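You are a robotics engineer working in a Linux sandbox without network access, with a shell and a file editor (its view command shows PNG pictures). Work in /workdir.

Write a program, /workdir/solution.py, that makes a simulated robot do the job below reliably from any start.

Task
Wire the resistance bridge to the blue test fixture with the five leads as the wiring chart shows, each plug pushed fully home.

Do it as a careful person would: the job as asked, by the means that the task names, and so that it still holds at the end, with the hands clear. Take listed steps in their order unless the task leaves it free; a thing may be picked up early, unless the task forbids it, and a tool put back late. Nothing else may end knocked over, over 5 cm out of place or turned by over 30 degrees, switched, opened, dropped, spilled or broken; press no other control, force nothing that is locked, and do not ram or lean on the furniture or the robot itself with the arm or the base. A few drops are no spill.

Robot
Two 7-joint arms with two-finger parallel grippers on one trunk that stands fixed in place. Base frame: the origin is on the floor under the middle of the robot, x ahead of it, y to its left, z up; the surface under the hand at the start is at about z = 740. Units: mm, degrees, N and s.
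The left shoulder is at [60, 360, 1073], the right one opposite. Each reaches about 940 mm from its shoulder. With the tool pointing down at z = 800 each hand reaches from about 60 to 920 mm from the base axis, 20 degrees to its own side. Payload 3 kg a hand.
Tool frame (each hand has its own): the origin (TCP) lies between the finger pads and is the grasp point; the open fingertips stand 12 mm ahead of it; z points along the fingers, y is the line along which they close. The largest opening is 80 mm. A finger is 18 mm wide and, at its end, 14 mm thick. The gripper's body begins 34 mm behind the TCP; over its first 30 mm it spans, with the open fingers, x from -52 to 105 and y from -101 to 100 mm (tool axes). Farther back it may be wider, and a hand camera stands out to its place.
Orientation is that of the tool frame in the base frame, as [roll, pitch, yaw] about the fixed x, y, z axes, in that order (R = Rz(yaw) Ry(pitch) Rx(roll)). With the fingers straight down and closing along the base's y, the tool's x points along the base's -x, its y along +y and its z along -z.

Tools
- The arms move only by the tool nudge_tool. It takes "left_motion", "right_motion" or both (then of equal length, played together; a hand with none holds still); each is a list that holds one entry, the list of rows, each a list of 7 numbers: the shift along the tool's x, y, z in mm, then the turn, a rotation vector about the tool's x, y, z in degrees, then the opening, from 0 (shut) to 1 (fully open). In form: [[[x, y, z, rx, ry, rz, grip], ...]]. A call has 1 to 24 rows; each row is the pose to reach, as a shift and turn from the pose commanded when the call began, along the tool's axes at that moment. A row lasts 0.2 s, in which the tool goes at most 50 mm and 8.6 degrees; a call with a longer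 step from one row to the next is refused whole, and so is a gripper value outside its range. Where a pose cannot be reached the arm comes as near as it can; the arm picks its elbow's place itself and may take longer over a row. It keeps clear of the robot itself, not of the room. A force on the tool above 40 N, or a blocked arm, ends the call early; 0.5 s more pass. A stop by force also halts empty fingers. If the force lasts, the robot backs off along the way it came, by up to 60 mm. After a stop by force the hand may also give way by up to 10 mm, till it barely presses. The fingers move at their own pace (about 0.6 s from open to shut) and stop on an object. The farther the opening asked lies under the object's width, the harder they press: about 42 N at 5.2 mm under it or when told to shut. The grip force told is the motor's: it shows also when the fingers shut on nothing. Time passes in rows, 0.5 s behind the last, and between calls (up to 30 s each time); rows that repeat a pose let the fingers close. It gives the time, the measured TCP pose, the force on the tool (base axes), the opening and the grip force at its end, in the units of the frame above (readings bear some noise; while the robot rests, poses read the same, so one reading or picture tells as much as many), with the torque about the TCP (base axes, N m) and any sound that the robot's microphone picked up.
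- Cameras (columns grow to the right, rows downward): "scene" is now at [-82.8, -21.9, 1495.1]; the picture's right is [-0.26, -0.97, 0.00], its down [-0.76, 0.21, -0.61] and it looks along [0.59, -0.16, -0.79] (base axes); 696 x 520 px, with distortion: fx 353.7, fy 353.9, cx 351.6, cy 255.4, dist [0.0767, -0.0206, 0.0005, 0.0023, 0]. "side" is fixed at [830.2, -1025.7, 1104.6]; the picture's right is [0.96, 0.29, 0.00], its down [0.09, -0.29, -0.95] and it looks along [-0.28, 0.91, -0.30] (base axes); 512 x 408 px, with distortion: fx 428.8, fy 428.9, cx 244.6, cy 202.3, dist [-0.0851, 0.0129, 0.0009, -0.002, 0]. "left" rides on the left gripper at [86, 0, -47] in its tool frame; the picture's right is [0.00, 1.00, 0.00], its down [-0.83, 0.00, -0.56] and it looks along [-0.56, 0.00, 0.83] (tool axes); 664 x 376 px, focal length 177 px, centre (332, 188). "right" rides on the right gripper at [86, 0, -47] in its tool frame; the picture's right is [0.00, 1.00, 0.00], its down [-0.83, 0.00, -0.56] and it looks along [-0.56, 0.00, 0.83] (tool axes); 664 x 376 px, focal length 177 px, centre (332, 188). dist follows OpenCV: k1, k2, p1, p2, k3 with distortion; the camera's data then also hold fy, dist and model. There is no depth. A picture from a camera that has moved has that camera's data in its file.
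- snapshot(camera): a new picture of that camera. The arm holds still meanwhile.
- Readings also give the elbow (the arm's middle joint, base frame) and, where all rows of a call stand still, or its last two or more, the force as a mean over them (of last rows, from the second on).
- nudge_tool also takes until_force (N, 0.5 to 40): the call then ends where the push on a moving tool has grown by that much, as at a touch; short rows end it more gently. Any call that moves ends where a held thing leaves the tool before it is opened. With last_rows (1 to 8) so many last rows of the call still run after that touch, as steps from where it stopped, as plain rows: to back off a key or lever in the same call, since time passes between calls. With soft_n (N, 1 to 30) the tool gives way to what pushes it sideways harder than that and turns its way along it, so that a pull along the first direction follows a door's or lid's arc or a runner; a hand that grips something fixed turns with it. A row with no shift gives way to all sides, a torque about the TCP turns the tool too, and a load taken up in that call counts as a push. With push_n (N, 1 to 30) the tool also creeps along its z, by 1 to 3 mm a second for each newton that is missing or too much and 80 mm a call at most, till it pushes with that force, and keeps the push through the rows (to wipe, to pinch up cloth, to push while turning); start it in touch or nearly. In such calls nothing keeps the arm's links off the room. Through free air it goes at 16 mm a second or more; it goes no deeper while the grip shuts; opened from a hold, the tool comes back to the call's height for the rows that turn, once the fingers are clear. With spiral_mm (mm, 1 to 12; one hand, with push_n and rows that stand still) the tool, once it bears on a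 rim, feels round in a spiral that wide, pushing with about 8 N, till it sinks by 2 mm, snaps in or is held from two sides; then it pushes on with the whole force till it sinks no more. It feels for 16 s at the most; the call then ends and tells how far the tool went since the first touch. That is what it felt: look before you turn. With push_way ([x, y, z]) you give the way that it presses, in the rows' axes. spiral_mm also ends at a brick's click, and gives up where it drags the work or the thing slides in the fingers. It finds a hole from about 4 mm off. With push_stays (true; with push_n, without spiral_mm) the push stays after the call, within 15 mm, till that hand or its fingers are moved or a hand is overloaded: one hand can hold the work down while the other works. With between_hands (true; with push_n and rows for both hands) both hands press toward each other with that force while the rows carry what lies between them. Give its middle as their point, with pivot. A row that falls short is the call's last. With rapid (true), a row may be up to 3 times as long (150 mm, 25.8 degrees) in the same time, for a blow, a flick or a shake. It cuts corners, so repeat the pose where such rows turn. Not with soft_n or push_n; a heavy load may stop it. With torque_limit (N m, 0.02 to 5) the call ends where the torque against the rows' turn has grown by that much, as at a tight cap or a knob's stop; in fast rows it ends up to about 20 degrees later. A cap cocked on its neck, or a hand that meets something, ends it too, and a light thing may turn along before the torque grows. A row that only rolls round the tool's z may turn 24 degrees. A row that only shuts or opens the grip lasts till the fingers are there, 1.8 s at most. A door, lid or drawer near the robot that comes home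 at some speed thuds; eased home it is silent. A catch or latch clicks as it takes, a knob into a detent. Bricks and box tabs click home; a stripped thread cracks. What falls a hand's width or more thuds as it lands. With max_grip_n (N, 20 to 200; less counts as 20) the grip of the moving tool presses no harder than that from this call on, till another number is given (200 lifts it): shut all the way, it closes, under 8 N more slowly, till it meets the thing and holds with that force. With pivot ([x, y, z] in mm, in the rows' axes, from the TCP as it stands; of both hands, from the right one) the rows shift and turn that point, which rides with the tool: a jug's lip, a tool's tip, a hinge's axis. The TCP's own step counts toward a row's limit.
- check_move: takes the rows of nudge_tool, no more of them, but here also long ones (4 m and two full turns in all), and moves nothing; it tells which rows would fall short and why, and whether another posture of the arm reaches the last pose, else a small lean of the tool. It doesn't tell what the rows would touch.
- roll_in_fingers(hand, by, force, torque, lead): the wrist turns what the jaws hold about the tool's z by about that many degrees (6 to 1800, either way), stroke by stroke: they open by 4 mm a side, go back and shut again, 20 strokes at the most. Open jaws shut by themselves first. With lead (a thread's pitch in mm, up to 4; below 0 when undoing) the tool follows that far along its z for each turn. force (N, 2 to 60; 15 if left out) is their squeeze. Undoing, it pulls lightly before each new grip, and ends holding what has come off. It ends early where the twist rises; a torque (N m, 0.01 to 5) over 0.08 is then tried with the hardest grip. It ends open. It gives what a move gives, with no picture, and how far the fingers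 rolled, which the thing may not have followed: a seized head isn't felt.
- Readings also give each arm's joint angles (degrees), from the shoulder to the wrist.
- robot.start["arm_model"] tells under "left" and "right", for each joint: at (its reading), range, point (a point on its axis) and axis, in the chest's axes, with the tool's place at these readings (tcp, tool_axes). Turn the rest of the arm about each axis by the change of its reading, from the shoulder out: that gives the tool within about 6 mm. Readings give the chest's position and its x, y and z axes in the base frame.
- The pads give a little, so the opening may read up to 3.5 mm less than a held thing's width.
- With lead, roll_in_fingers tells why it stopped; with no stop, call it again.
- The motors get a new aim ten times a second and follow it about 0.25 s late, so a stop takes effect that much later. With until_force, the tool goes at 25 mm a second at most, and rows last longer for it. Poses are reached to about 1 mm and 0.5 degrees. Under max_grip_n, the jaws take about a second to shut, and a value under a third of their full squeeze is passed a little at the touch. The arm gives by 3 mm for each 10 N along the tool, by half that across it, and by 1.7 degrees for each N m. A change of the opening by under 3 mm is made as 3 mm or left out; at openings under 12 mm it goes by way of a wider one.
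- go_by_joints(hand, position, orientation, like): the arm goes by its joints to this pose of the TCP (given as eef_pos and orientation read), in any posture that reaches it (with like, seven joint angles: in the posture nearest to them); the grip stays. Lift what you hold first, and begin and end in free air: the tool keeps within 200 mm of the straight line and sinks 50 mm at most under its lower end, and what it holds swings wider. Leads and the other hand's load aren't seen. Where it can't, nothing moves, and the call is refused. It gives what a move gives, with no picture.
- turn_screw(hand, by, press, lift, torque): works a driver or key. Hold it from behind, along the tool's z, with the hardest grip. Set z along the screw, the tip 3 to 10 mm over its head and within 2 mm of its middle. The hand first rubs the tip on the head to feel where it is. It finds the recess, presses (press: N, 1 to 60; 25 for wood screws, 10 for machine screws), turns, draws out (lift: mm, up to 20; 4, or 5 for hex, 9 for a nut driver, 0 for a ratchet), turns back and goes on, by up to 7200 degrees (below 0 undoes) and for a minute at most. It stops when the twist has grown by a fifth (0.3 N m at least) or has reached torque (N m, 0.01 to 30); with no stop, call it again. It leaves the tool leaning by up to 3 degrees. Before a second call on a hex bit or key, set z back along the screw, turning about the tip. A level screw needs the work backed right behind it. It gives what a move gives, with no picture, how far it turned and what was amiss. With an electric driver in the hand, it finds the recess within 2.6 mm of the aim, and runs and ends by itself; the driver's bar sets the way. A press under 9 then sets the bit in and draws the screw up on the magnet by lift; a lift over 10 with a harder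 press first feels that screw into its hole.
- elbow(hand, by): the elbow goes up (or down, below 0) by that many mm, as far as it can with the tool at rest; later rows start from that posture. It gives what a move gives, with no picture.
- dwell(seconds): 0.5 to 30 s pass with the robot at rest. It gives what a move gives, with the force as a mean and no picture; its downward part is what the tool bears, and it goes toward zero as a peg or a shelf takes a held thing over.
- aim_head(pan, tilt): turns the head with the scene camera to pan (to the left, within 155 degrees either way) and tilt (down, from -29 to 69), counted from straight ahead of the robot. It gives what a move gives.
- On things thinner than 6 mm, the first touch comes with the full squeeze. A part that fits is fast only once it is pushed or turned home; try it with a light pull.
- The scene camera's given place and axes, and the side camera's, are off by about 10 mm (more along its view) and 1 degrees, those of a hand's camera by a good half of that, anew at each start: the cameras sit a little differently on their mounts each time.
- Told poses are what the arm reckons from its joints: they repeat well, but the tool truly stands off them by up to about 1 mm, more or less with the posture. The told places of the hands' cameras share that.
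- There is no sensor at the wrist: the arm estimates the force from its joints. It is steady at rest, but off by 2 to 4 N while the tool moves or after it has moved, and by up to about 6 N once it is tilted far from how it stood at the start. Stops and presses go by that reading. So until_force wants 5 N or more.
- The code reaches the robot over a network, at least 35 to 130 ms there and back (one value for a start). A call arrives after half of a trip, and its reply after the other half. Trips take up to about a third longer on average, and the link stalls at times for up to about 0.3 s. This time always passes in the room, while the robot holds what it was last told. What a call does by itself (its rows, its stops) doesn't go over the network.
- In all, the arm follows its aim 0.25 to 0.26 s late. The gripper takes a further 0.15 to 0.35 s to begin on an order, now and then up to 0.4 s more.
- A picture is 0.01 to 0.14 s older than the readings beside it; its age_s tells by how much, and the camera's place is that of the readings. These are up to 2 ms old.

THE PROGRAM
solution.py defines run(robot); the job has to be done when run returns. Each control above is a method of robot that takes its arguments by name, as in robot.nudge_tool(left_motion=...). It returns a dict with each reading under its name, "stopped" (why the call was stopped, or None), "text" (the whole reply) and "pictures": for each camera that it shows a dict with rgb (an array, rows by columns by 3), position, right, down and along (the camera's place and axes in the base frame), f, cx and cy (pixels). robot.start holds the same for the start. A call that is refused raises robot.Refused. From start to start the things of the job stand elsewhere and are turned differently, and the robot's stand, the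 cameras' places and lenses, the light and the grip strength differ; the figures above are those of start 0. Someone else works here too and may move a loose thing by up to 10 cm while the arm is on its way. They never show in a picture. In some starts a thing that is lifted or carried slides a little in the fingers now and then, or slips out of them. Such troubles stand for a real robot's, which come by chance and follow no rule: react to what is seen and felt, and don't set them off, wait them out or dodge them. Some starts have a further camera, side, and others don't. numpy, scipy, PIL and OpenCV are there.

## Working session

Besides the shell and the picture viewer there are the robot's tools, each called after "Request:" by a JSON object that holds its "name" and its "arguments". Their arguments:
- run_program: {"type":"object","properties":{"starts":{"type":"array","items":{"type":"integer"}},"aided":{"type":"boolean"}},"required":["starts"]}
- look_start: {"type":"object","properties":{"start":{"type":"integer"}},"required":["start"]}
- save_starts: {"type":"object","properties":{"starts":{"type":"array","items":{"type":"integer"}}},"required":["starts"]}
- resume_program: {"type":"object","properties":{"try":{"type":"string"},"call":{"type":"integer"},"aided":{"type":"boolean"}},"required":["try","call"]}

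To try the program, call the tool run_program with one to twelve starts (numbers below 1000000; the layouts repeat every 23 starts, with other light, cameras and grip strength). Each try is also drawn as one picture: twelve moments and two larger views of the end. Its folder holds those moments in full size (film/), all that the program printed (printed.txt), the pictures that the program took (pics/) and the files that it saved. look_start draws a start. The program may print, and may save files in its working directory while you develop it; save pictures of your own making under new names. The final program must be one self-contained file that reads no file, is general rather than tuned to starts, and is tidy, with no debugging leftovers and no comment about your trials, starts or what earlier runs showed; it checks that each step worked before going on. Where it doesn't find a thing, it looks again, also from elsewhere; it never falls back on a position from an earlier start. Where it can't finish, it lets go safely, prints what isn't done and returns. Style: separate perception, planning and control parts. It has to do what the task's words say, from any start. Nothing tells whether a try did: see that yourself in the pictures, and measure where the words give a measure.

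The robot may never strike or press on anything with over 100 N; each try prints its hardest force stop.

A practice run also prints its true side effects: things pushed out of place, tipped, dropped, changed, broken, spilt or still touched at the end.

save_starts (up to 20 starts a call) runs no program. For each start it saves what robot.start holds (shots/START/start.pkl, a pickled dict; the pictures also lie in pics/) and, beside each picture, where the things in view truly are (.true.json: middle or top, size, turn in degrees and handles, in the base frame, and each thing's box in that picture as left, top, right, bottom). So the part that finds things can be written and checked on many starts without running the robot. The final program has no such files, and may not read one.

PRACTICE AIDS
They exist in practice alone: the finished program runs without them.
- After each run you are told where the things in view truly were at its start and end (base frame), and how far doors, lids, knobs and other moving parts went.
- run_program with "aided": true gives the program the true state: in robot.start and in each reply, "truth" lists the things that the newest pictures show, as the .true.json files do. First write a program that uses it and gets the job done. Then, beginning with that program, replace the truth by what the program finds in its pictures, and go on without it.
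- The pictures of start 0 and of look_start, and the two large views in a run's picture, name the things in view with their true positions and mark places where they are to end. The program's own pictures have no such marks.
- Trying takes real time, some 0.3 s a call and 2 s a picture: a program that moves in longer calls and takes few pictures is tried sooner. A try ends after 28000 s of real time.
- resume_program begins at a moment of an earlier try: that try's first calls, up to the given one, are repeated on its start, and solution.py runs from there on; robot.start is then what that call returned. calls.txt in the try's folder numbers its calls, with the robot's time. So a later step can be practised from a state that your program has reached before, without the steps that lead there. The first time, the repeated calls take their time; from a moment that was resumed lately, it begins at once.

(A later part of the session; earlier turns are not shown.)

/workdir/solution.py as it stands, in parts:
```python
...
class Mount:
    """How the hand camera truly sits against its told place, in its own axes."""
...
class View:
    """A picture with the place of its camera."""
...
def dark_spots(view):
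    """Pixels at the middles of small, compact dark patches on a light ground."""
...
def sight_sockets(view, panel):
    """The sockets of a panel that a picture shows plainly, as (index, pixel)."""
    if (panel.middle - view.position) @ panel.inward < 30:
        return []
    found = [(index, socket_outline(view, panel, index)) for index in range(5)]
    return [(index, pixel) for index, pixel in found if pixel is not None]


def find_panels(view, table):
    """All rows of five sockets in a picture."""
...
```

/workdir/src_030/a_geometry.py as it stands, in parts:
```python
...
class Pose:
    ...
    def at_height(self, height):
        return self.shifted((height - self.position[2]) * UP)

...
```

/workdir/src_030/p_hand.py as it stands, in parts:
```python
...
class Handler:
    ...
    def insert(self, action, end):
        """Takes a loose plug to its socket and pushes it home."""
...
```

```bash
cd /workdir && cat src/b_sockets.py && sed -n 1,200p src/a_geometry.py
```

```text
# =============================================================================
# Perception: pictures, sockets and the camera's mount
# =============================================================================

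class Mount:
    """How the hand camera truly sits against its told place, in its own axes."""

    def __init__(self, turn=(0, 0, 0), shift=(0, 0, 0)):
        self.turn, self.shift = np.array(turn, float), np.array(shift, float)
        self.rotation = turned(self.turn)


class View:
    """A picture with the place of its camera."""

    def __init__(self, picture, mount, opening=80.0):
        self.opening = opening
        self.rgb = np.asarray(picture["rgb"], np.float32)
        self.grey = self.rgb.mean(axis=2)
        self.focal = float(picture["f"])
        self.centre = np.array([picture["cx"], picture["cy"]], float) - 0.5
        self.told_position = np.array(picture["position"], float)
        axes = np.column_stack([picture["right"], picture["down"], picture["along"]])
        self.told_axes = Rotation.from_matrix(axes).as_matrix()
        self.set_mount(mount)

    def set_mount(self, mount):
        self.position = self.told_position + self.told_axes @ mount.shift
        self.axes = self.told_axes @ mount.rotation

    def project(self, points):
        seen = (np.asarray(points) - self.position) @ self.axes
        depth = np.where(seen[..., 2:] > 1.0, seen[..., 2:], 1e-3)
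        return seen[..., :2] / depth * self.focal + self.centre

    def at_height(self, pixels, height):
        """Where the rays of these pixels meet a level plane; NaN if they don't."""
        flat = (np.asarray(pixels, float) - self.centre) / self.focal
        rays = np.concatenate([flat, np.ones_like(flat[..., :1])], axis=-1) @ self.axes.T
        with np.errstate(divide="ignore", invalid="ignore"):
            reach = (height - self.position[2]) / rays[..., 2:]
        return self.position + np.where(reach > 0, reach, np.nan) * rays

    def sample(self, image, points):
        """The image's values at a 2-D array of places; NaN outside the picture."""
        pixels = np.clip(self.project(points), -1e4, 1e4).astype(np.float32)
        return cv2.remap(image, pixels[..., 0], pixels[..., 1], cv2.INTER_LINEAR,
                         borderMode=cv2.BORDER_CONSTANT, borderValue=(np.nan,) * 3)


def dark_spots(view):
    """Pixels at the middles of small, compact dark patches on a light ground."""
    grey = cv2.GaussianBlur(view.grey, (0, 0), 0.6)
    ground = cv2.morphologyEx(grey, cv2.MORPH_CLOSE, np.ones((25, 25), np.uint8))
    spots = []
    for level in (0.55, 0.65, 0.75):
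        _, _, stats, middles = cv2.connectedComponentsWithStats((grey < level * ground).astype(np.uint8))
        for (_, _, width, height, area), middle in zip(stats[1:], middles[1:]):
            if 6 <= area <= 900 and area > 0.45 * width * height and max(width, height) < 3.5 * min(width, height):
                if all(np.hypot(*(middle - other)) > 2 for other in spots):
                    spots.append(middle)
    return np.array(spots).reshape(-1, 2)


def socket_outline(view, panel, index):
    """The pixel at the middle of a socket's dark disc near its expected place, or None."""
    angles = np.linspace(0, 2 * np.pi, 32, endpoint=False)
    spokes = np.column_stack([np.cos(angles), np.sin(angles)])
    radii = np.arange(5.0, 11.6, 0.25)
    plane = np.array([panel.right, UP])
    steps = np.arange(-18.0, 18.1, 0.5)
    grid = np.stack(np.meshgrid(steps, steps), axis=-1)
    patch = view.sample(view.grey, panel.socket(index) + grid @ plane)
    if not np.isfinite(patch).all():
        return None
    inner = np.hypot(*grid[14:-14, 14:-14].transpose(2, 0, 1))
    template = np.clip(inner - SOCKET_RADIUS + 0.5, 0, 1).astype(np.float32)
    match = cv2.matchTemplate(patch, template, cv2.TM_CCOEFF_NORMED, mask=(inner <= 11).astype(np.float32))
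    row, column = np.unravel_index(np.nanargmax(match), match.shape)
    middle = np.array([column - 14, row - 14]) * 0.5
    for _ in range(2):
        rays = view.sample(view.grey, panel.socket(index) + (middle + spokes[:, None] * radii[:, None]) @ plane)
        dark, light = np.median(rays[:, :4]), np.median(rays[:, -6:])
        if not dark < 0.7 * light:
            return None
        edge = radii[0] - 0.125 + 0.25 * np.clip((light - rays) / (light - dark), 0, 1).sum(axis=1)
        clean = (np.abs(rays[:, -6:].mean(axis=1) - light) < 0.3 * (light - dark)) & (rays[:, 0] < (dark + light) / 2)
        if clean.sum() < 24:
            return None
        terms = np.column_stack([spokes, np.ones(len(spokes))])[clean]
        fit = np.linalg.lstsq(terms, edge[clean], rcond=None)[0]
        middle = middle + fit[:2]
    if abs(fit[2] - SOCKET_RADIUS) > 1.3 or np.std(terms @ fit - edge[clean]) > 0.6:
        return None
    return view.project(panel.socket(index) + middle @ plane)


def sight_sockets(view, panel):
    """The sockets of a panel that a picture shows plainly, as (index, pixel)."""
    if (panel.middle - view.position) @ panel.inward < 30:
        return []
    found = [(index, socket_outline(view, panel, index)) for index in range(5)]
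    return [(index, pixel) for index, pixel in found if pixel is not None]


def find_panels(view, table):
    """All rows of five sockets in a picture."""
    places = view.at_height(dark_spots(view), table + SOCKET_HEIGHT)
    places = places[np.linalg.norm(places - view.position, axis=1) < 800]
    if len(places) < 5:
        return []
    tree, rows = cKDTree(places), []
    for first, last in tree.query_pairs(4.5 * SOCKET_PITCH):
        span = places[last] - places[first]
        if np.linalg.norm(span) < 3.6 * SOCKET_PITCH:
            continue
        misses, members = tree.query(places[first] + np.outer(np.arange(5) / 4, span))
        if misses.max() > 4.0:
            continue
        panel = Panel(places[members].mean(axis=0), heading_of(span) + 90.0)
        if (panel.middle - view.position) @ panel.inward < 0:
            panel.heading = wrap(panel.heading + 180.0)
        rows.append((len(sight_sockets(view, panel)), -misses.sum(), panel))
    panels = []
    for plain, _, panel in sorted(rows, key=lambda row: row[:2], reverse=True):
        if plain >= 3 and all(np.linalg.norm(panel.middle - other.middle) > 150 for other in panels):
            panels.append(panel)
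    return panels


def calibrate(views, panels, mount):
    """Fits the camera's mount and the panels to the sockets that several views show."""
    for view in views:
        view.set_mount(mount)
    sightings = [(view, number, index, pixel) for view in views for number, panel in enumerate(panels)
                 for index, pixel in sight_sockets(view, panel)]

    def unpack(values):
        rows = values[7:].reshape(-1, 3)
        return (Mount(values[:3], values[3:6]),
                [Panel(np.array([x, y, values[6]]), heading) for x, y, heading in rows])

    def errors(values):
        trial, rows = unpack(values)
        for view in views:
            view.set_mount(trial)
        misses = [view.project(rows[number].socket(index)) - pixel for view, number, index, pixel in sightings]
        return np.concatenate(misses + [0.2 * values[:3], 0.04 * values[3:6]])

    guess = np.concatenate([mount.turn, mount.shift, [panels[0].middle[2]]]
                           + [[*panel.middle[:2], panel.heading] for panel in panels])
    fit = least_squares(errors, guess, loss="soft_l1", f_scale=0.5)
    return (*unpack(fit.x), errors(fit.x)[:-6].reshape(-1, 2))


def median_colour(view, places):
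    return np.nanmedian(view.sample(view.rgb, places).reshape(-1, 3), axis=0)


def blueness(view, panel):
    """How blue the case is above a row of sockets."""
    red, _, blue = median_colour(view, panel.point(np.arange(-100.0, 100.0)[None, :, None], 10.0, 78.0))
    return (blue - red) / (blue + red)


def mat_colour(view, frame):
    """The light's tint, from the grey mat in front of the panels."""
    colour = median_colour(view, frame.point(np.arange(-250.0, 250.0, 5.0)[None, :, None],
                                             np.arange(-200.0, -60.0, 5.0)[:, None, None], 0.0))
    return colour / colour.mean()
"""Wires the resistance bridge to the test fixture as the wiring chart shows.

The right hand does the work with its own camera.  It measures both rows of
sockets and reads the chart.  Then, for one plug after another, it looks over
the table, frees the plug if it is hemmed in, feels it into its socket and
pushes till it snaps home.  Last, it checks both panels by eye.

Lengths are in mm, angles in degrees, and places in the robot's base frame.
"""
import itertools
from dataclasses import dataclass, field, replace

import cv2
import numpy as np
from scipy import ndimage
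from scipy.optimize import least_squares
from scipy.spatial import cKDTree
from scipy.spatial.transform import Rotation

# =============================================================================
# The things, and geometry
# =============================================================================

COLOURS = ("red", "yellow", "green", "blue", "black")
NOMINAL_TABLE = 740.0
SOCKET_HEIGHT = 40.0
SOCKET_PITCH = 42.0
SOCKET_RADIUS = 8.0
BRIDGE, FIXTURE = 0, 1
BOX_NAMES = ("bridge", "fixture")
PLUG_RADIUS = 6.5
PIN_TIP, BODY_FRONT, BODY_BACK, PLUG_END = 28.5, 10.5, -17.5, -28.5   # along a plug, from its middle
FOOT = (96.0, 16.0)     # the front feet of a box, to either side and inwards from its middle socket
WRIST_MIDDLE = 20.0
UP = np.array([0.0, 0.0, 1.0])


class Unfinished(Exception):
    """The job can't be carried on."""


def unit(vector):
    vector = np.asarray(vector, float)
    return vector / np.linalg.norm(vector)


def direction(heading):
    angle = np.radians(heading)
    return np.stack([np.cos(angle), np.sin(angle), 0.0 * angle], axis=-1)


def heading_of(vector):
    return np.degrees(np.arctan2(vector[1], vector[0]))


def wrap(angle):
    return (angle + 180.0) % 360.0 - 180.0


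def unwound(heading):
    """A heading as it lies within the range of the wrist."""
    return WRIST_MIDDLE + wrap(heading - WRIST_MIDDLE)


def turned(rotation_vector):
    return Rotation.from_rotvec(rotation_vector, degrees=True).as_matrix()


def hand_axes(heading, lean):
    """Tool axes with the camera behind and the fingers leaning towards the heading."""
    ahead, angle = direction(heading), np.radians(lean)
    z = ahead * np.sin(angle) - UP * np.cos(angle)
    x = -ahead * np.cos(angle) - UP * np.sin(angle)
    return np.column_stack([x, np.cross(z, x), z])


@dataclass
class Pose:
    """A place of the TCP, with the heading and lean of hand_axes."""
    position: np.ndarray
    heading: float
    lean: float

    @property
    def axes(self):
        return hand_axes(self.heading, self.lean)

    def shifted(self, shift):
        return Pose(self.position + shift, self.heading, self.lean)

    def at_height(self, height):
        return self.shifted((height - self.position[2]) * UP)

    def towards(self, other, share):
        return Pose(self.position + share * (other.position - self.position),
                    self.heading + share * (other.heading - self.heading),
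                    self.lean + share * (other.lean - self.lean))


@dataclass
class Panel:
    """A row of five sockets: its middle, and the heading that leads into them."""
    middle: np.ndarray
    heading: float

    @property
    def inward(self):
        return direction(self.heading)

    @property
    def right(self):
        return direction(self.heading - 90.0)

    def socket(self, index):
        return self.middle + (index - 2) * SOCKET_PITCH * self.right

    def point(self, right, inward, height):
        """A place given from the foot of the middle socket."""
        return self.middle + right * self.right + inward * self.inward + (height - SOCKET_HEIGHT) * UP

    def local(self, points):
        axes = np.column_stack([self.right, self.inward, UP])
        return (np.asarray(points) - self.middle) @ axes + SOCKET_HEIGHT * UP


@dataclass
class Block:
    """An upright box, given by its limits in a panel's frame."""
    frame: Panel
    low: tuple
    high: tuple

    def distance(self, points):
        """Distance of points from the box, below 0 inside it."""
        local = self.frame.local(points)
        beyond = np.maximum(self.low - local, local - self.high)
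        return np.linalg.norm(np.maximum(beyond, 0), axis=-1) + np.minimum(beyond.max(axis=-1), 0)

    def hides(self, eye, points):
        """Whether the box stands between the eye and each point."""
        start = self.frame.local(eye)
        rays = self.frame.local(points) - start + 1e-6
        near, far = (self.low - start) / rays, (self.high - start) / rays
        entry, leave = np.minimum(near, far).max(axis=-1), np.maximum(near, far).min(axis=-1)
        return (entry < leave) & (entry < 1) & (leave > 0)


@dataclass
class Plug:
    """A loose plug: its middle, the heading of its pin, how well it was seen, and how far its pin dips."""
    colour: str
    middle: np.ndarray
    heading: float
    score: float = 0.0
    dip: float = 0.0

    def along(self, distance):
        angle = np.radians(self.dip)
        return self.middle + distance * (np.cos(angle) * direction(self.heading) - np.sin(angle) * UP)


@dataclass
class Bench:
    """What is known of the work place.  The frame is the bridge's front as first found."""
    frame: Panel
    panels: list
    white: np.ndarray = field(default_factory=lambda: np.ones(3))
    plugged: dict = field(default_factory=dict)

    @property
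    def table(self):
        return self.frame.middle[2] - SOCKET_HEIGHT

    def boxes(self):
        return [Block(self.panels[BRIDGE], (-113, 0, 0), (113, 150, 105)),
                Block(self.panels[FIXTURE], (-116, 0, 0), (116, 150, 82))]

    def plugged_sockets(self, box):
        return [index for number, index in self.plugged if number == box]

    def seated_plugs(self, bottom=SOCKET_HEIGHT - 7):
        return [Block(self.panels[number], ((index - 2) * SOCKET_PITCH - 7, -42, bottom),
                      ((index - 2) * SOCKET_PITCH + 7, 0, SOCKET_HEIGHT + 7))
                for number, index in self.plugged]
```

```bash
cd /workdir && python - <<'E'
import cv2,glob,numpy as np
fs=sorted(glob.glob('runs/030_start219/pics/0[0-9][0-9]_right.png'))[1:7]
ims=[cv2.imread(f) for f in fs]
print([i.shape for i in ims],fs)
cv2.imwrite('v/a.png',np.vstack([np.hstack(ims[i:i+2]) for i in (0,2,4)]))
E
```

```text
[(376, 664, 3), (376, 664, 3), (376, 664, 3), (376, 664, 3), (376, 664, 3), (376, 664, 3)] ['runs/030_start219/pics/005_right.png', 'runs/030_start219/pics/008_right.png', 'runs/030_start219/pics/011_right.png', 'runs/030_start219/pics/013_right.png', 'runs/030_start219/pics/016_right.png', 'runs/030_start219/pics/018_right.png']
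```

View /workdir/v/a.png

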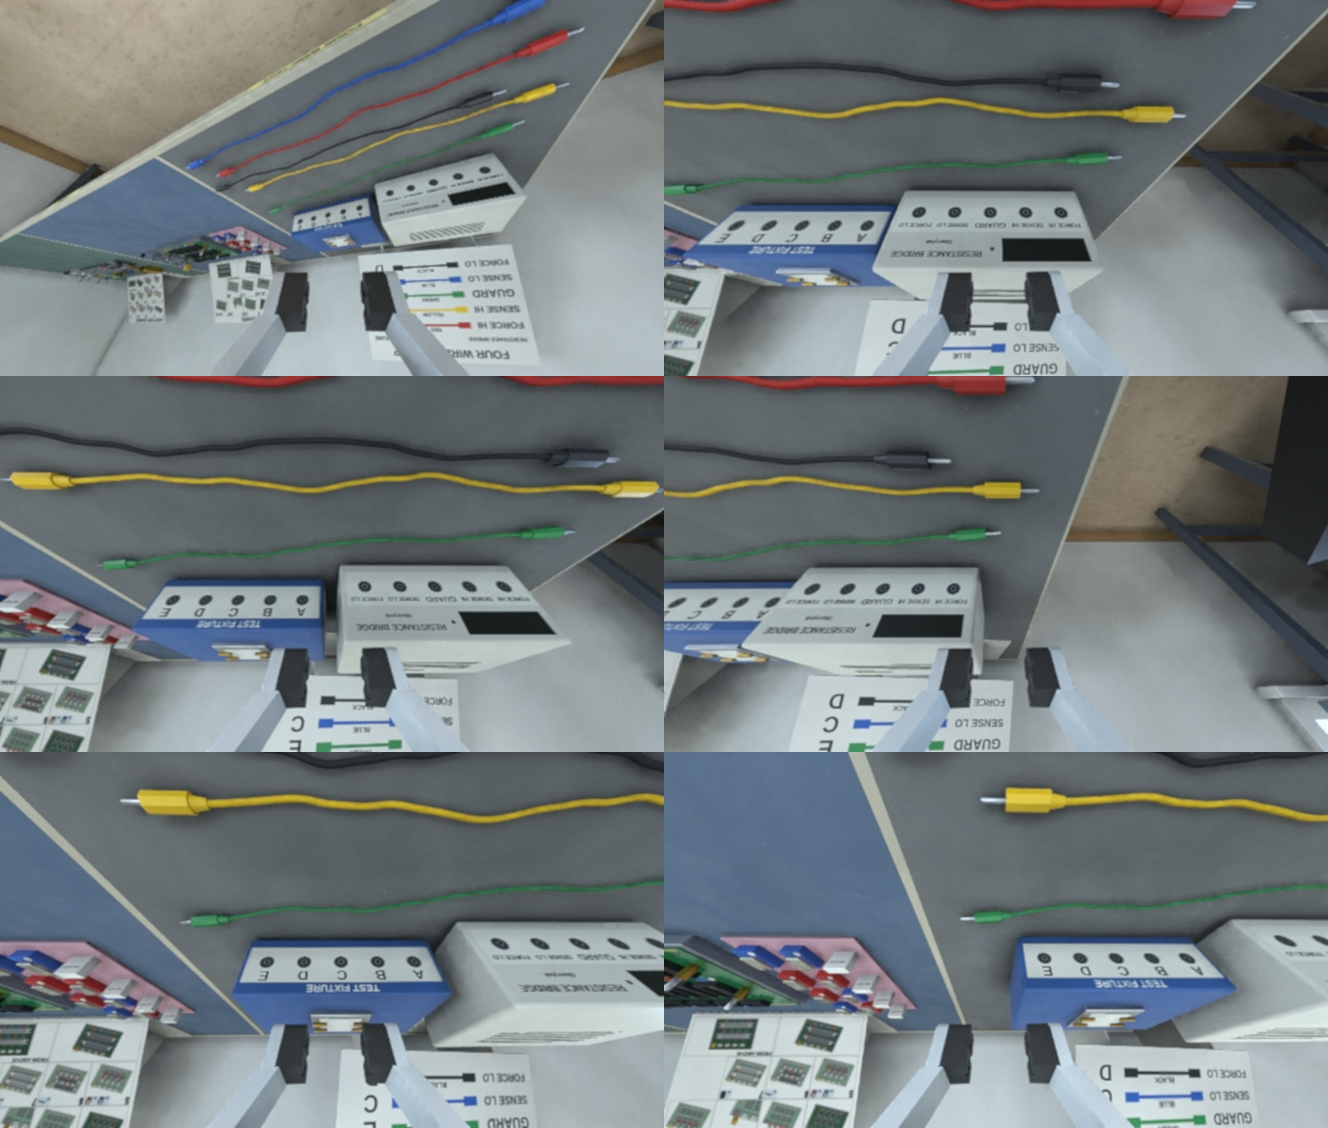

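```bash
cd /workdir && cat > t60.py <<'E'
import sys,glob,json,cv2,numpy as np
import solution as S
def load(f):
    d=json.load(open(f[:-4]+'.json')); d['rgb']=cv2.imread(f)[...,::-1]
    return d
if __name__=='__main__':
  for f in sorted(glob.glob(sys.argv[1]+'/pics/0[0-9][0-9]_right.png'))[1:int(sys.argv[2])]:
    v=S.View(load(f),S.Mount())
    ps=S.find_panels(v,740.)
    print(f[-13:],len(S.dark_spots(v)),[(p.middle.round(),round(p.heading),len(S.sight_sockets(v,p))) for p in ps])
E
python t60.py runs/030_start219 40; cat runs/030_start219/pics/011_right.json
```

```text
005_right.png 139 [(array([560., 115., 780.]), 46, 5), (array([774., -43., 780.]), 46, 5)]
008_right.png 109 []
011_right.png 118 [(array([555., 119., 780.]), 46, 5)]
013_right.png 107 []
016_right.png 154 [(array([541., 124., 780.]), 46, 4)]
018_right.png 115 [(array([749., -32., 780.]), 46, 5)]
020_right.png 128 [(array([551., 117., 780.]), 46, 5)]
023_right.png 152 [(array([561., 106., 780.]), 46, 5), (array([775., -54., 780.]), 46, 5)]
026_right.png 114 []
030_right.png 124 [(array([555., 121., 780.]), 46, 5)]
032_right.png 111 []
035_right.png 169 [(array([541., 125., 780.]), 46, 4)]
037_right.png 120 [(array([749., -30., 780.]), 46, 5)]
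039_right.png 118 [(array([551., 118., 780.]), 46, 5)]
042_right.png 114 [(array([563., 124., 780.]), 45, 5), (array([777., -33., 780.]), 47, 5)]
045_right.png 125 []
049_right.png 120 [(array([555., 119., 780.]), 46, 4)]
051_right.png 96 []
054_right.png 137 [(array([541., 122., 780.]), 46, 4)]
056_right.png 125 [(array([748., -33., 780.]), 46, 5)]
058_right.png 129 [(array([550., 117., 780.]), 46, 5)]
061_right.png 114 [(array([769., -42., 780.]), 46, 5)]
064_right.png 155 [(array([541., 125., 780.]), 46, 4)]
068_right.png 117 [(array([750., -31., 780.]), 46, 5)]
070_right.png 123 [(array([552., 118., 780.]), 46, 5)]
073_right.png 135 [(array([565.,  98., 780.]), 46, 4)]
076_right.png 122 []
080_right.png 107 [(array([554., 121., 780.]), 46, 5)]
082_right.png 101 []
084_right.png 127 [(array([563.,  99., 780.]), 45, 5)]
087_right.png 108 []
089_right.png 125 [(array([554., 122., 780.]), 46, 5)]
091_right.png 104 []
{"position": [515.4, -119.4, 911.2], "right": [-0.7206, 0.6934, 0.0002], "down": [0.4522, 0.4697, 0.7583], "along": [0.5257, 0.5464, -0.6519], "f": 177.2, "cx": 332.0, "cy": 188.0, "age_s": 0.053}
```

```bash
cd /workdir && cat > /tmp/t.py <<'E'
import sys; sys.path.insert(0,'/workdir')
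from t60 import *
out=[]
for n in ('008','011'):
    f='runs/030_start219/pics/%s_right.png'%n
    v=S.View(load(f),S.Mount())
    sp=S.dark_spots(v); pl=v.at_height(sp,780.)
    im=cv2.resize(cv2.imread(f)[180:270,30:560],None,fx=2.5,fy=2.5,interpolation=cv2.INTER_CUBIC)
    for s,p in zip(sp,pl):
        if 200<s[1]<232 and 30<s[0]<560: print(n,s.round(1),p.round(1))
        cv2.circle(im,(int((s[0]-30+.5)*2.5),int((s[1]-180+.5)*2.5)),2,(0,0,255),-1)
    out.append(im)
cv2.imwrite('v/a.png',np.vstack(out))
E
python /tmp/t.py
```

```text
008 [254.4 212. ] [636.3  44.7 780. ]
008 [290.3 212. ] [601.7  78.  780. ]
008 [325.9 212. ] [567.2 111.1 780. ]
008 [361.3 212.2] [533.2 144.2 780. ]
008 [396.4 212.3] [499.5 176.9 780. ]
008 [ 72.  225.2] [ 867.8 -127.2  780. ]
008 [105.  225.2] [831.8 -92.9 780. ]
008 [137.6 225.1] [796.4 -58.9 780. ]
008 [170.2 225.2] [761.1 -25.1 780. ]
008 [202.7 225.2] [726.    8.8 780. ]
008 [ 53.  219.5] [ 862.7 -145.3  780. ]
008 [433.4 228.2] [480.7 256.9 780. ]
008 [256.9 224.6] [665.7  64.1 780. ]
008 [300.  224.6] [619.4 108.5 780. ]
008 [318.2 224.9] [600.6 127.9 780. ]
008 [325.9 224.9] [592.2 135.7 780. ]
008 [349.9 224.8] [566.2 160.2 780. ]
008 [360.  224.7] [555.2 170.4 780. ]
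008 [373.9 224.9] [540.6 185.1 780. ]
008 [387.8 225.2] [526.  200.2 780. ]
008 [396.5 225. ] [516.5 208.7 780. ]
008 [405. 225.] [507.3 217.5 780. ]
011 [364.4 210.1] [621.6  54.2 780. ]
011 [399.3 210.1] [588.   86.6 780. ]
011 [434.1 210. ] [554.6 118.7 780. ]
011 [468.9 210.2] [521.3 151.3 780. ]
011 [503.3 210.3] [488.2 183.4 780. ]
011 [172.4 223.8] [ 849.6 -114.1  780. ]
011 [205.2 223.8] [814.3 -80.2 780. ]
011 [237.6 223.8] [779.6 -46.7 780. ]
011 [269.9 223.7] [744.5 -13.6 780. ]
011 [301.9 223.7] [710.2  19.6 780. ]
011 [479.5 222.5] [518.8 199.  780. ]
011 [ 87.  204.7] [ 870.  -202.1  780. ]
011 [531.1 208.4] [461.1 203.1 780. ]
011 [ 36.6 219.6] [ 975.6 -252.5  780. ]
011 [407.2 222.8] [596.2 125.9 780. ]
011 [414.  222.7] [588.7 132.6 780. ]
011 [431.5 223.5] [571.  152.9 780. ]
011 [440.3 222.7] [560.6 159.4 780. ]
011 [464.4 222.7] [535.1 184.2 780. ]
011 [473.4 222.7] [525.4 193.4 780. ]
011 [487.  222.7] [511.  207.4 780. ]
011 [500.8 222.7] [496.3 221.5 780. ]
011 [509.  222.5] [487.5 229.2 780. ]
011 [517.2 222.9] [479. 239. 780.]
```

View /workdir/v/a.png

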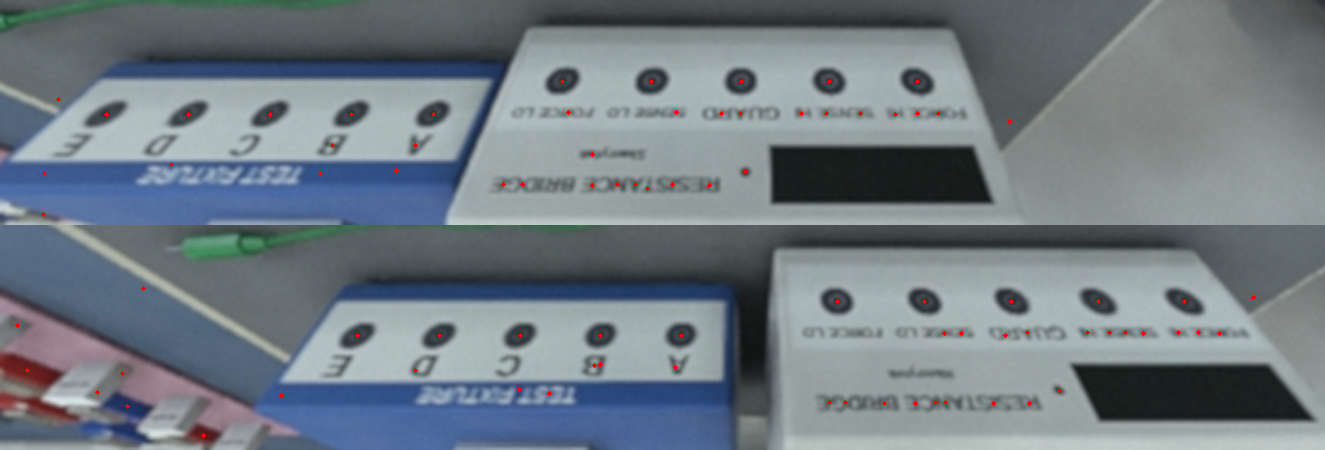

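```bash
cd /workdir && cat src/h_plan.py
```

```text
# =============================================================================
# Planning: room and reach
# =============================================================================

SHOULDER = np.array([60.0, -360.0, 1073.0])
ARM_SPAN, WRIST_OFFSET, HAND_LENGTH = 708.0, 88.0, 210.0
UPPER_ARM, FOREARM, FOREARM_KINK = 326.6, 392.8, 12.1
ELBOW_SWING = 60.0      # inwards from straight up, which keeps the wrist from flipping over
ROLL_RANGE, LEAST_BEND, LEAST_ELBOW_HEADING = (-209.0, 119.0), 15.0, 18.0
TRAVEL_HEIGHT, CLEAR_HEIGHT = 122.0, 180.0
RELEASE_OPENING = 24.0
FINGER_THICKNESS = 14.0
HOME_DEPTH = 16.5

# The parts of the hand, each an outline in the tool's (x, z) with a half width along y.
HAND_PARTS = (
    ([(-32, -100), (-32, -64), (-26, -34), (26, -34), (32, -64), (32, -100)], 101),
    ([(-25, -44), (-52, -44), (-52, -82)], 16),
    ([(25, -88), (69, -58), (86, -47), (106, -64), (87, -80)], 22),
    ([(-52, -190), (-52, -90), (52, -90), (52, -190)], 52),
)
HAND_POINTS = np.array([(x, y, z) for outline, half in HAND_PARTS for a, b in zip(outline, outline[1:])
                        for x, z in np.linspace(a, b, int(np.hypot(*np.subtract(a, b)) / 10) + 2)
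                        for y in np.linspace(-half, half, half // 6 + 2)])


def finger_points(opening):
    return np.array([(x, side * (opening / 2 + share * (FINGER_THICKNESS + 0.45 * (12 - z))), z)
                     for x in (-9, 9) for z in (12, 0, -12, -24) for side in (-1, 1) for share in (0, 0.5, 1)])


def touch_height(lean):
    """The TCP's height over the table when the fingertips touch it."""
    return 12.0 * np.cos(np.radians(lean)) + 9.0 * abs(np.sin(np.radians(lean)))


def spare_reach(pose):
    """How much further the arm could stretch in this pose."""
    z = pose.axes[:, 2]
    span = pose.position - HAND_LENGTH * z - SHOULDER
    return ARM_SPAN - np.hypot(np.linalg.norm(np.cross(span, z)) - WRIST_OFFSET, span @ z)


def posture(pose):
    """The elbow's place, the wrist's bend and the hand's roll in this pose, with the elbow swung inwards."""
    x, y, z = pose.axes.T
    flange, swing = pose.position - HAND_LENGTH * z, np.radians(ELBOW_SWING)
    forearm = direction(heading_of(flange - SHOULDER) - 30.0)
    for _ in range(5):
        offset = unit(forearm - (forearm @ z) * z)
        wrist = flange - WRIST_OFFSET * offset
        span, along = min(np.linalg.norm(wrist - SHOULDER), ARM_SPAN), unit(wrist - SHOULDER)
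        out = np.cos(swing) * unit(UP - along[2] * along) + np.sin(swing) * direction(heading_of(along) + 90.0)
        angle = np.arccos((span ** 2 + FOREARM ** 2 - UPPER_ARM ** 2) / (2 * span * FOREARM))
        elbow = wrist - FOREARM * (np.cos(angle) * along - np.sin(angle) * out)
        angle += np.radians(FOREARM_KINK)
        forearm = np.cos(angle) * along - np.sin(angle) * out
    level = heading_of(forearm) - pose.heading
    roll = level + wrap(np.degrees(np.arctan2(offset @ y, -offset @ x)) - level)
    return elbow, np.degrees(np.arccos(forearm @ z)), roll


def joints_allow(pose):
    elbow, bend, roll = posture(pose)
    return (heading_of(elbow - SHOULDER) > LEAST_ELBOW_HEADING and bend > LEAST_BEND
            and ROLL_RANGE[0] + 12 < roll < ROLL_RANGE[1] - 12)


def has_room(bench, pose, opening, margin=2.5):
    """Whether the hand can come down to this pose without meeting a box, a seated plug or the table."""
    if min(spare_reach(pose), spare_reach(pose.shifted(40 * UP)) + 5) < margin - 2.5:
        return False
    body = pose.position + HAND_POINTS @ pose.axes.T
    if body[:, 2].min() < bench.table + 7.5:
        return False
    points = np.concatenate([body, pose.position + finger_points(opening) @ pose.axes.T])
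    points = points[points[:, 2] < bench.table + 110 + margin]
    return (all(box.distance(points).min() > margin for box in bench.boxes())
            and all(plug.distance(points).min() > margin - 2 for plug in bench.seated_plugs(bottom=0))
            and joints_allow(pose))


def clears(boxes, pose):
    """Whether the hand's body keeps off these boxes."""
    return all(box.distance(pose.position + HAND_POINTS @ pose.axes.T).min() > 0 for box in boxes)


def within_reach(pose):
    """The pose, drawn towards the shoulder as far as the arm needs."""
    while spare_reach(pose) < 0:
        pose = pose.shifted(5.0 * unit((SHOULDER - pose.position) * [1, 1, 0]))
    return pose


# =============================================================================
# Planning: what to do with a lead
# =============================================================================

INSERT, SHIFT, RAKE = "insert", "shift", "rake"
INSERT_LEAN, STEEPER_LEANS, RESEAT_LEANS = 26.0, (17.0, 9.0), (34.0, 40.0, 45.0)
TABLE_EDGE = -265.0
BRINK = TABLE_EDGE + 25.0       # a cable that is lost from sight further out than this hangs over the edge
SWEEP_LENGTH = 430.0
LANDING_AREA = ((-165.0, -225.0), (440.0, -100.0))


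@dataclass
class Hold:
    """How a plug sits in the hand: its tip in the tool's axes, and the lean at which it is level."""
    tip: np.ndarray
    lean: float

    @classmethod
    def usual(cls, lean):
        return cls(np.array([PIN_TIP + 10.0, 0.0, PLUG_RADIUS - touch_height(lean)]) @ hand_axes(0.0, lean), lean)

    def at_socket(self, panel, index, depth):
        """The pose in which the plug's tip is this deep in a socket."""
        tip = panel.socket(index) + depth * panel.inward
        return Pose(tip - hand_axes(panel.heading, self.lean) @ self.tip, unwound(panel.heading), self.lean)


def passes_bridge(bench, box, index, lean):
    """Whether the hand can push a plug home at this lean.  Its ends are slimmer than HAND_PARTS has them."""
    depth = HOME_DEPTH if box == BRIDGE else HOME_DEPTH - 12.0
    return clears(bench.boxes(), Hold.usual(lean).at_socket(bench.panels[box], index, depth))


def insert_leans(bench, box, index):
    steeper = STEEPER_LEANS if box == FIXTURE else ()
    return [INSERT_LEAN] + [lean for lean in steeper if passes_bridge(bench, box, index, lean)]


def reseat_lean(bench, box, index):
    return next((lean for lean in RESEAT_LEANS if passes_bridge(bench, box, index, lean)), RESEAT_LEANS[-1])


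@dataclass
class Action:
    """Fingers come down at a pose.  They then insert the plug, or shift or rake the lead to the end pose."""
    kind: str
    pose: Pose
    opening: float
    cost: float
    behind: float = 0.0
    end: Pose = None
    plug: Plug = None


class Planner:
    """Finds the best next action for one end of a lead.

    A plug that can't be taken as its socket needs is first brought into the open: the lead is
    lifted there by any part that the fingers can get at, or raked there with the fingertips.
    """

    def __init__(self, bench, top, end):
        self.bench, self.top, self.colour, self.tried = bench, top, end.colour, end.tried
        self.side = -1 if end.box == BRIDGE else 1
        self.leans = insert_leans(bench, end.box, end.index)
        self.clutter = lead_clutter(top, end.colour)

    def on_table(self, place, heading, lean):
        return Pose(np.array([*place[:2], self.bench.table + touch_height(lean)]), unwound(heading), lean)

    def crowding(self, places, headings, along, half_width):
        """The area of other leads in rectangles at these places, in units of a finger on a cable."""
        ahead, aside = (grid.ravel() for grid in np.meshgrid(np.arange(along[0], along[1] + 0.1, 2.0),
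                                                             np.arange(-half_width, half_width + 0.1, 2.0)))
        angles = np.radians(np.atleast_1d(headings))[:, None]
        offsets = np.stack([ahead * np.cos(angles) - aside * np.sin(angles),
                            ahead * np.sin(angles) + aside * np.cos(angles), 0 * angles * ahead], axis=-1)
        return self.top.value(self.clutter, np.reshape(places, (-1, 1, 3)) + offsets).sum(axis=1) * 4.0 / 90.0

    def grasp(self, kind, place, heading, skew, lean, thickness, play, cost, behind):
        """A grasp whose fingers turn the lead by the skew as they shut."""
        opening = (thickness + 17 * abs(np.sin(np.radians(skew)))) / np.cos(np.radians(skew)) + 2 * play
        pose = self.on_table(place, heading + skew, lean)
        cost += abs(skew) / 30 + (skew / 30) ** 2 + self.awkwardness(kind, pose)
        crowding = self.crowding(pose.position, pose.heading, (-10, 12), opening / 2 + FINGER_THICKNESS + 1)[0]
        cost += (3.0 if kind == INSERT else 2.0) * crowding
        return Action(kind, pose, max(opening, 16.0), cost, behind)

    def awkwardness(self, kind, pose):
        """The cost of a wrist near its stop, and of trying again what hasn't helped."""
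        cost = max(0.0, abs(pose.heading - WRIST_MIDDLE) - 140) / 30
        for old in self.tried:
            turn = abs(wrap(2 * (pose.heading - old.pose.heading))) / 2
            if np.linalg.norm((pose.position - old.pose.position)[:2]) < 12 and turn < 35:
                cost += 1.5 if old.kind == kind and turn < 8 else 0.7
        return cost

    def cheapest(self, actions, limit):
        for action in sorted(actions, key=lambda action: action.cost):
            if action.cost < limit and has_room(self.bench, action.pose, action.opening):
                yield action

    def insertion(self, plug, limit):
        """The best grasp from which the plug can go straight into its socket."""
        action = next(self.cheapest([
            self.grasp(INSERT, plug.along(-behind), plug.heading, skew, lean - plug.dip, 2 * PLUG_RADIUS, play,
                       abs(behind - 10) / 10 + (26 - lean) / 60 + (6 - play) / 8, behind)
            for behind in (10, 7, 13) for skew in range(-30, 31, 10) for lean in self.leans
            for play in (6, 3.5)], limit), None)
        return action and replace(action, plug=plug)

    def stations(self, plug, cable):
        """Places along the lead, short of its other end: place, heading, distance behind the plug, thickness."""
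        if plug:
            yield plug.along(20), plug.heading, -20, 4.0
            for behind in (-5, 2, 10):
                yield plug.along(-behind), plug.heading, behind, 2 * PLUG_RADIUS
        shown = shows_at(self.top, self.colour, cable)
        for k in range(1, len(cable) - 17, 2):
            if shown[k - 1:k + 2].all() and self.bench.frame.local(cable[k])[1] > TABLE_EDGE:
                yield cable[k], heading_of(cable[k - 1] - cable[k + 1]), 10 * k - PLUG_END, 4.0

    def shift(self, plug, cable, limit):
        """The best way to lift the lead's end and lay it down in the open."""
        actions = [self.grasp(SHIFT, place, heading + flip, skew, lean, thickness, 4.5,
                              2.0 + abs(lean) / 60 + max(behind - 10, 0) / 40 + (thickness < 5), behind)
                   for place, heading, behind, thickness in self.stations(plug, cable)
                   for flip in (0, 180) for skew in range(-45, 46, 15)
                   for lean in ((-46, -35, -24, -12, 0, 12, 26) if behind < 30 else (-25, 0, 20))]
        for action in itertools.islice(self.cheapest(actions, limit), 6):
            action.end, cost = self.landing(action, cable)
            if action.end and action.cost + cost < limit:
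                action.cost += cost
                return action
        return None

    def landing(self, action, cable):
        """Where to set down a held lead so that its plug can then be taken, and at what cost.

        A long end that lies close to the boxes can't be lifted clear.  It is drawn out, trailing.
        """
        grip, frame = action.pose, self.bench.frame
        trails = action.behind > 90 and frame.local(cable[0])[1] > LANDING_AREA[1][1]
        stub = action.behind if trails else min(action.behind, 140.0)
        anchor = cable[min(int(action.behind / 10) + 20, len(cable) - 1)]
        flip = 180.0 * (direction(grip.heading) @ (grip.position - anchor) < 0)
        grid = np.array(list(itertools.product(*(np.arange(a, b + 1, 8.0) for a, b in zip(*LANDING_AREA)),
                                               (-20.0, 0.0, 20.0))))
        plugs = frame.point(grid[:, :1], grid[:, 1:2], PLUG_RADIUS)
        headings = heading_of((cable[0] - plugs if trails else plugs - anchor).T) + grid[:, 2]
        grips = plugs - stub * direction(headings)
        stretch = np.linalg.norm(grips - anchor, axis=1) - np.linalg.norm(grip.position - anchor)
        costs = ((np.maximum(stretch, 0 if trails else -np.inf) / 50) ** 2 + abs(grid[:, 2]) / 50
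                 + np.linalg.norm(grips - grip.position, axis=1) / 150
                 + np.maximum(BRINK - frame.local(grips)[:, 1], 0) / 5)
        near = np.argsort(costs)[:700]
        costs[near] += (0.5 * self.crowding(plugs[near], headings[near], (-24, 28), 12)
                        + 0.8 * self.crowding(plugs[near], headings[near], (-24, 6), 30))
        for k in near[np.argsort(costs[near])][:250]:
            end = self.on_table(grips[k], headings[k] + flip, grip.lean)
            later = self.on_table(plugs[k] - 10 * direction(headings[k]), headings[k], INSERT_LEAN)
            if (abs(end.heading - grip.heading) < 100 and has_room(self.bench, end, RELEASE_OPENING)
                    and has_room(self.bench, later, RELEASE_OPENING, margin=12.0)):
                return end, costs[k]
        return None, np.inf

    def sweep(self, cable, limit):
        """A long stroke that draws a hanging end up onto the table, by straightening the lead along the boxes."""
        frame, actions = self.bench.frame, []
        anchor = frame.local(cable[-1])
        goal = frame.point(np.clip(anchor[0] + self.side * SWEEP_LENGTH, -170.0, 470.0), -160.0, 0.0)
        for place, _, behind, _ in self.stations(None, cable):
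            way = unit((goal - place) * [1, 1, 0])
            for turn in (90.0, -90.0):
                pose = self.on_table(place - 32.0 * way, heading_of(way) + turn, 0.0)
                cost = (2.0 + behind / 40 + self.awkwardness(RAKE, pose)
                        + 2.0 * self.crowding(pose.position, heading_of(way), (-22, 22), 10)[0])
                actions.append(Action(RAKE, pose, 14.0, cost, behind, self.on_table(goal, pose.heading, 0.0)))
        return self.clear_stroke(actions, limit)

    def rake(self, plug, cable, limit):
        """The best stroke that draws the lead away from the boxes."""
        frame, actions = self.bench.frame, []
        for place, heading, behind, thickness in self.stations(plug, cable):
            for slant, (flip, lean), goal in itertools.product(range(-30, 31, 15), ((0, 26), (180, -46)),
                                                               (-85, -110, -135)):
                way = direction(frame.heading + 180 + slant)
                across = abs(way @ direction(heading + 90))
                length = (frame.local(place)[1] - goal) / np.cos(np.radians(slant))
                if across < 0.7 or length < 35 or behind < -10:
                    continue
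                gap = 3 + thickness * (0.5 + abs(lean) / 90) + 20 * np.sqrt(1 - across ** 2) / across
                pose = self.on_table(place - gap * way, frame.heading + slant + flip, lean)
                cost = (4.0 + abs(behind - 10) / 50 + 0.7 * (thickness < 5) + abs(slant) / 40 + (goal + 135) / 50
                        + self.awkwardness(RAKE, pose)
                        + 2.0 * self.crowding(pose.position, heading_of(way), (-8, 4), 22)[0]
                        + 0.4 * self.crowding(pose.position, heading_of(way), (0, gap + length + 6), 30)[0])
                actions.append(Action(RAKE, pose, 14.0, cost, behind, pose.shifted((gap + length) * way)))
        return self.clear_stroke(actions, limit)

    def clear_stroke(self, actions, limit):
        return next((action for action in self.cheapest(actions, limit) if all(
            has_room(self.bench, action.pose.towards(action.end, share), action.opening)
            for share in (0.25, 0.5, 0.75, 1.0))), None)

    def best(self, plug, cable, limit, may_insert=True):
        """The cheapest action of any kind.  The plug is None if only its cable shows."""
        if plug is None and self.bench.frame.local(cable[0])[1] < BRINK:
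            return self.sweep(cable, limit) if self.colour in self.bench.plugged.values() else None
        action = self.insertion(plug, limit) if plug and may_insert else None
        for search in (self.shift, self.rake):
            action = search(plug, cable, action.cost if action else limit) or action
        return action


def hooked_behind(bench, plug):
    """The box and side (-1 or 1) of the foot behind which a plug's cable passes under a box, or None."""
    for box, side in ((BRIDGE, -1), (FIXTURE, 1)):
        middle, back = bench.panels[box].local([plug.middle, plug.along(-1.0)])
        distance, closing = side * middle[0] - FOOT[0], side * (middle - back)[0]
        if 20 < distance < 120 and closing > 0.5 and middle[1] + (back - middle)[1] * distance / closing > FOOT[1]:
            return box, side
    return None


def would_box_in(bench, box, index, place):
    """Whether a plug in this socket would keep the hand from a loose plug at that place."""
    right, inward, _ = bench.panels[box].local(place)
    return abs(right - (index - 2) * SOCKET_PITCH) < 100 and inward > -85


def working_order(wiring):
    """(colour, box, socket) from the inner sockets outwards, so no cable hangs before a free socket."""
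    ends = [(colour, box, sockets[box]) for colour, sockets in wiring.items() for box in (BRIDGE, FIXTURE)]
    return sorted(ends, key=lambda end: (4 - end[2] if end[1] == BRIDGE else end[2], end[1]))
```

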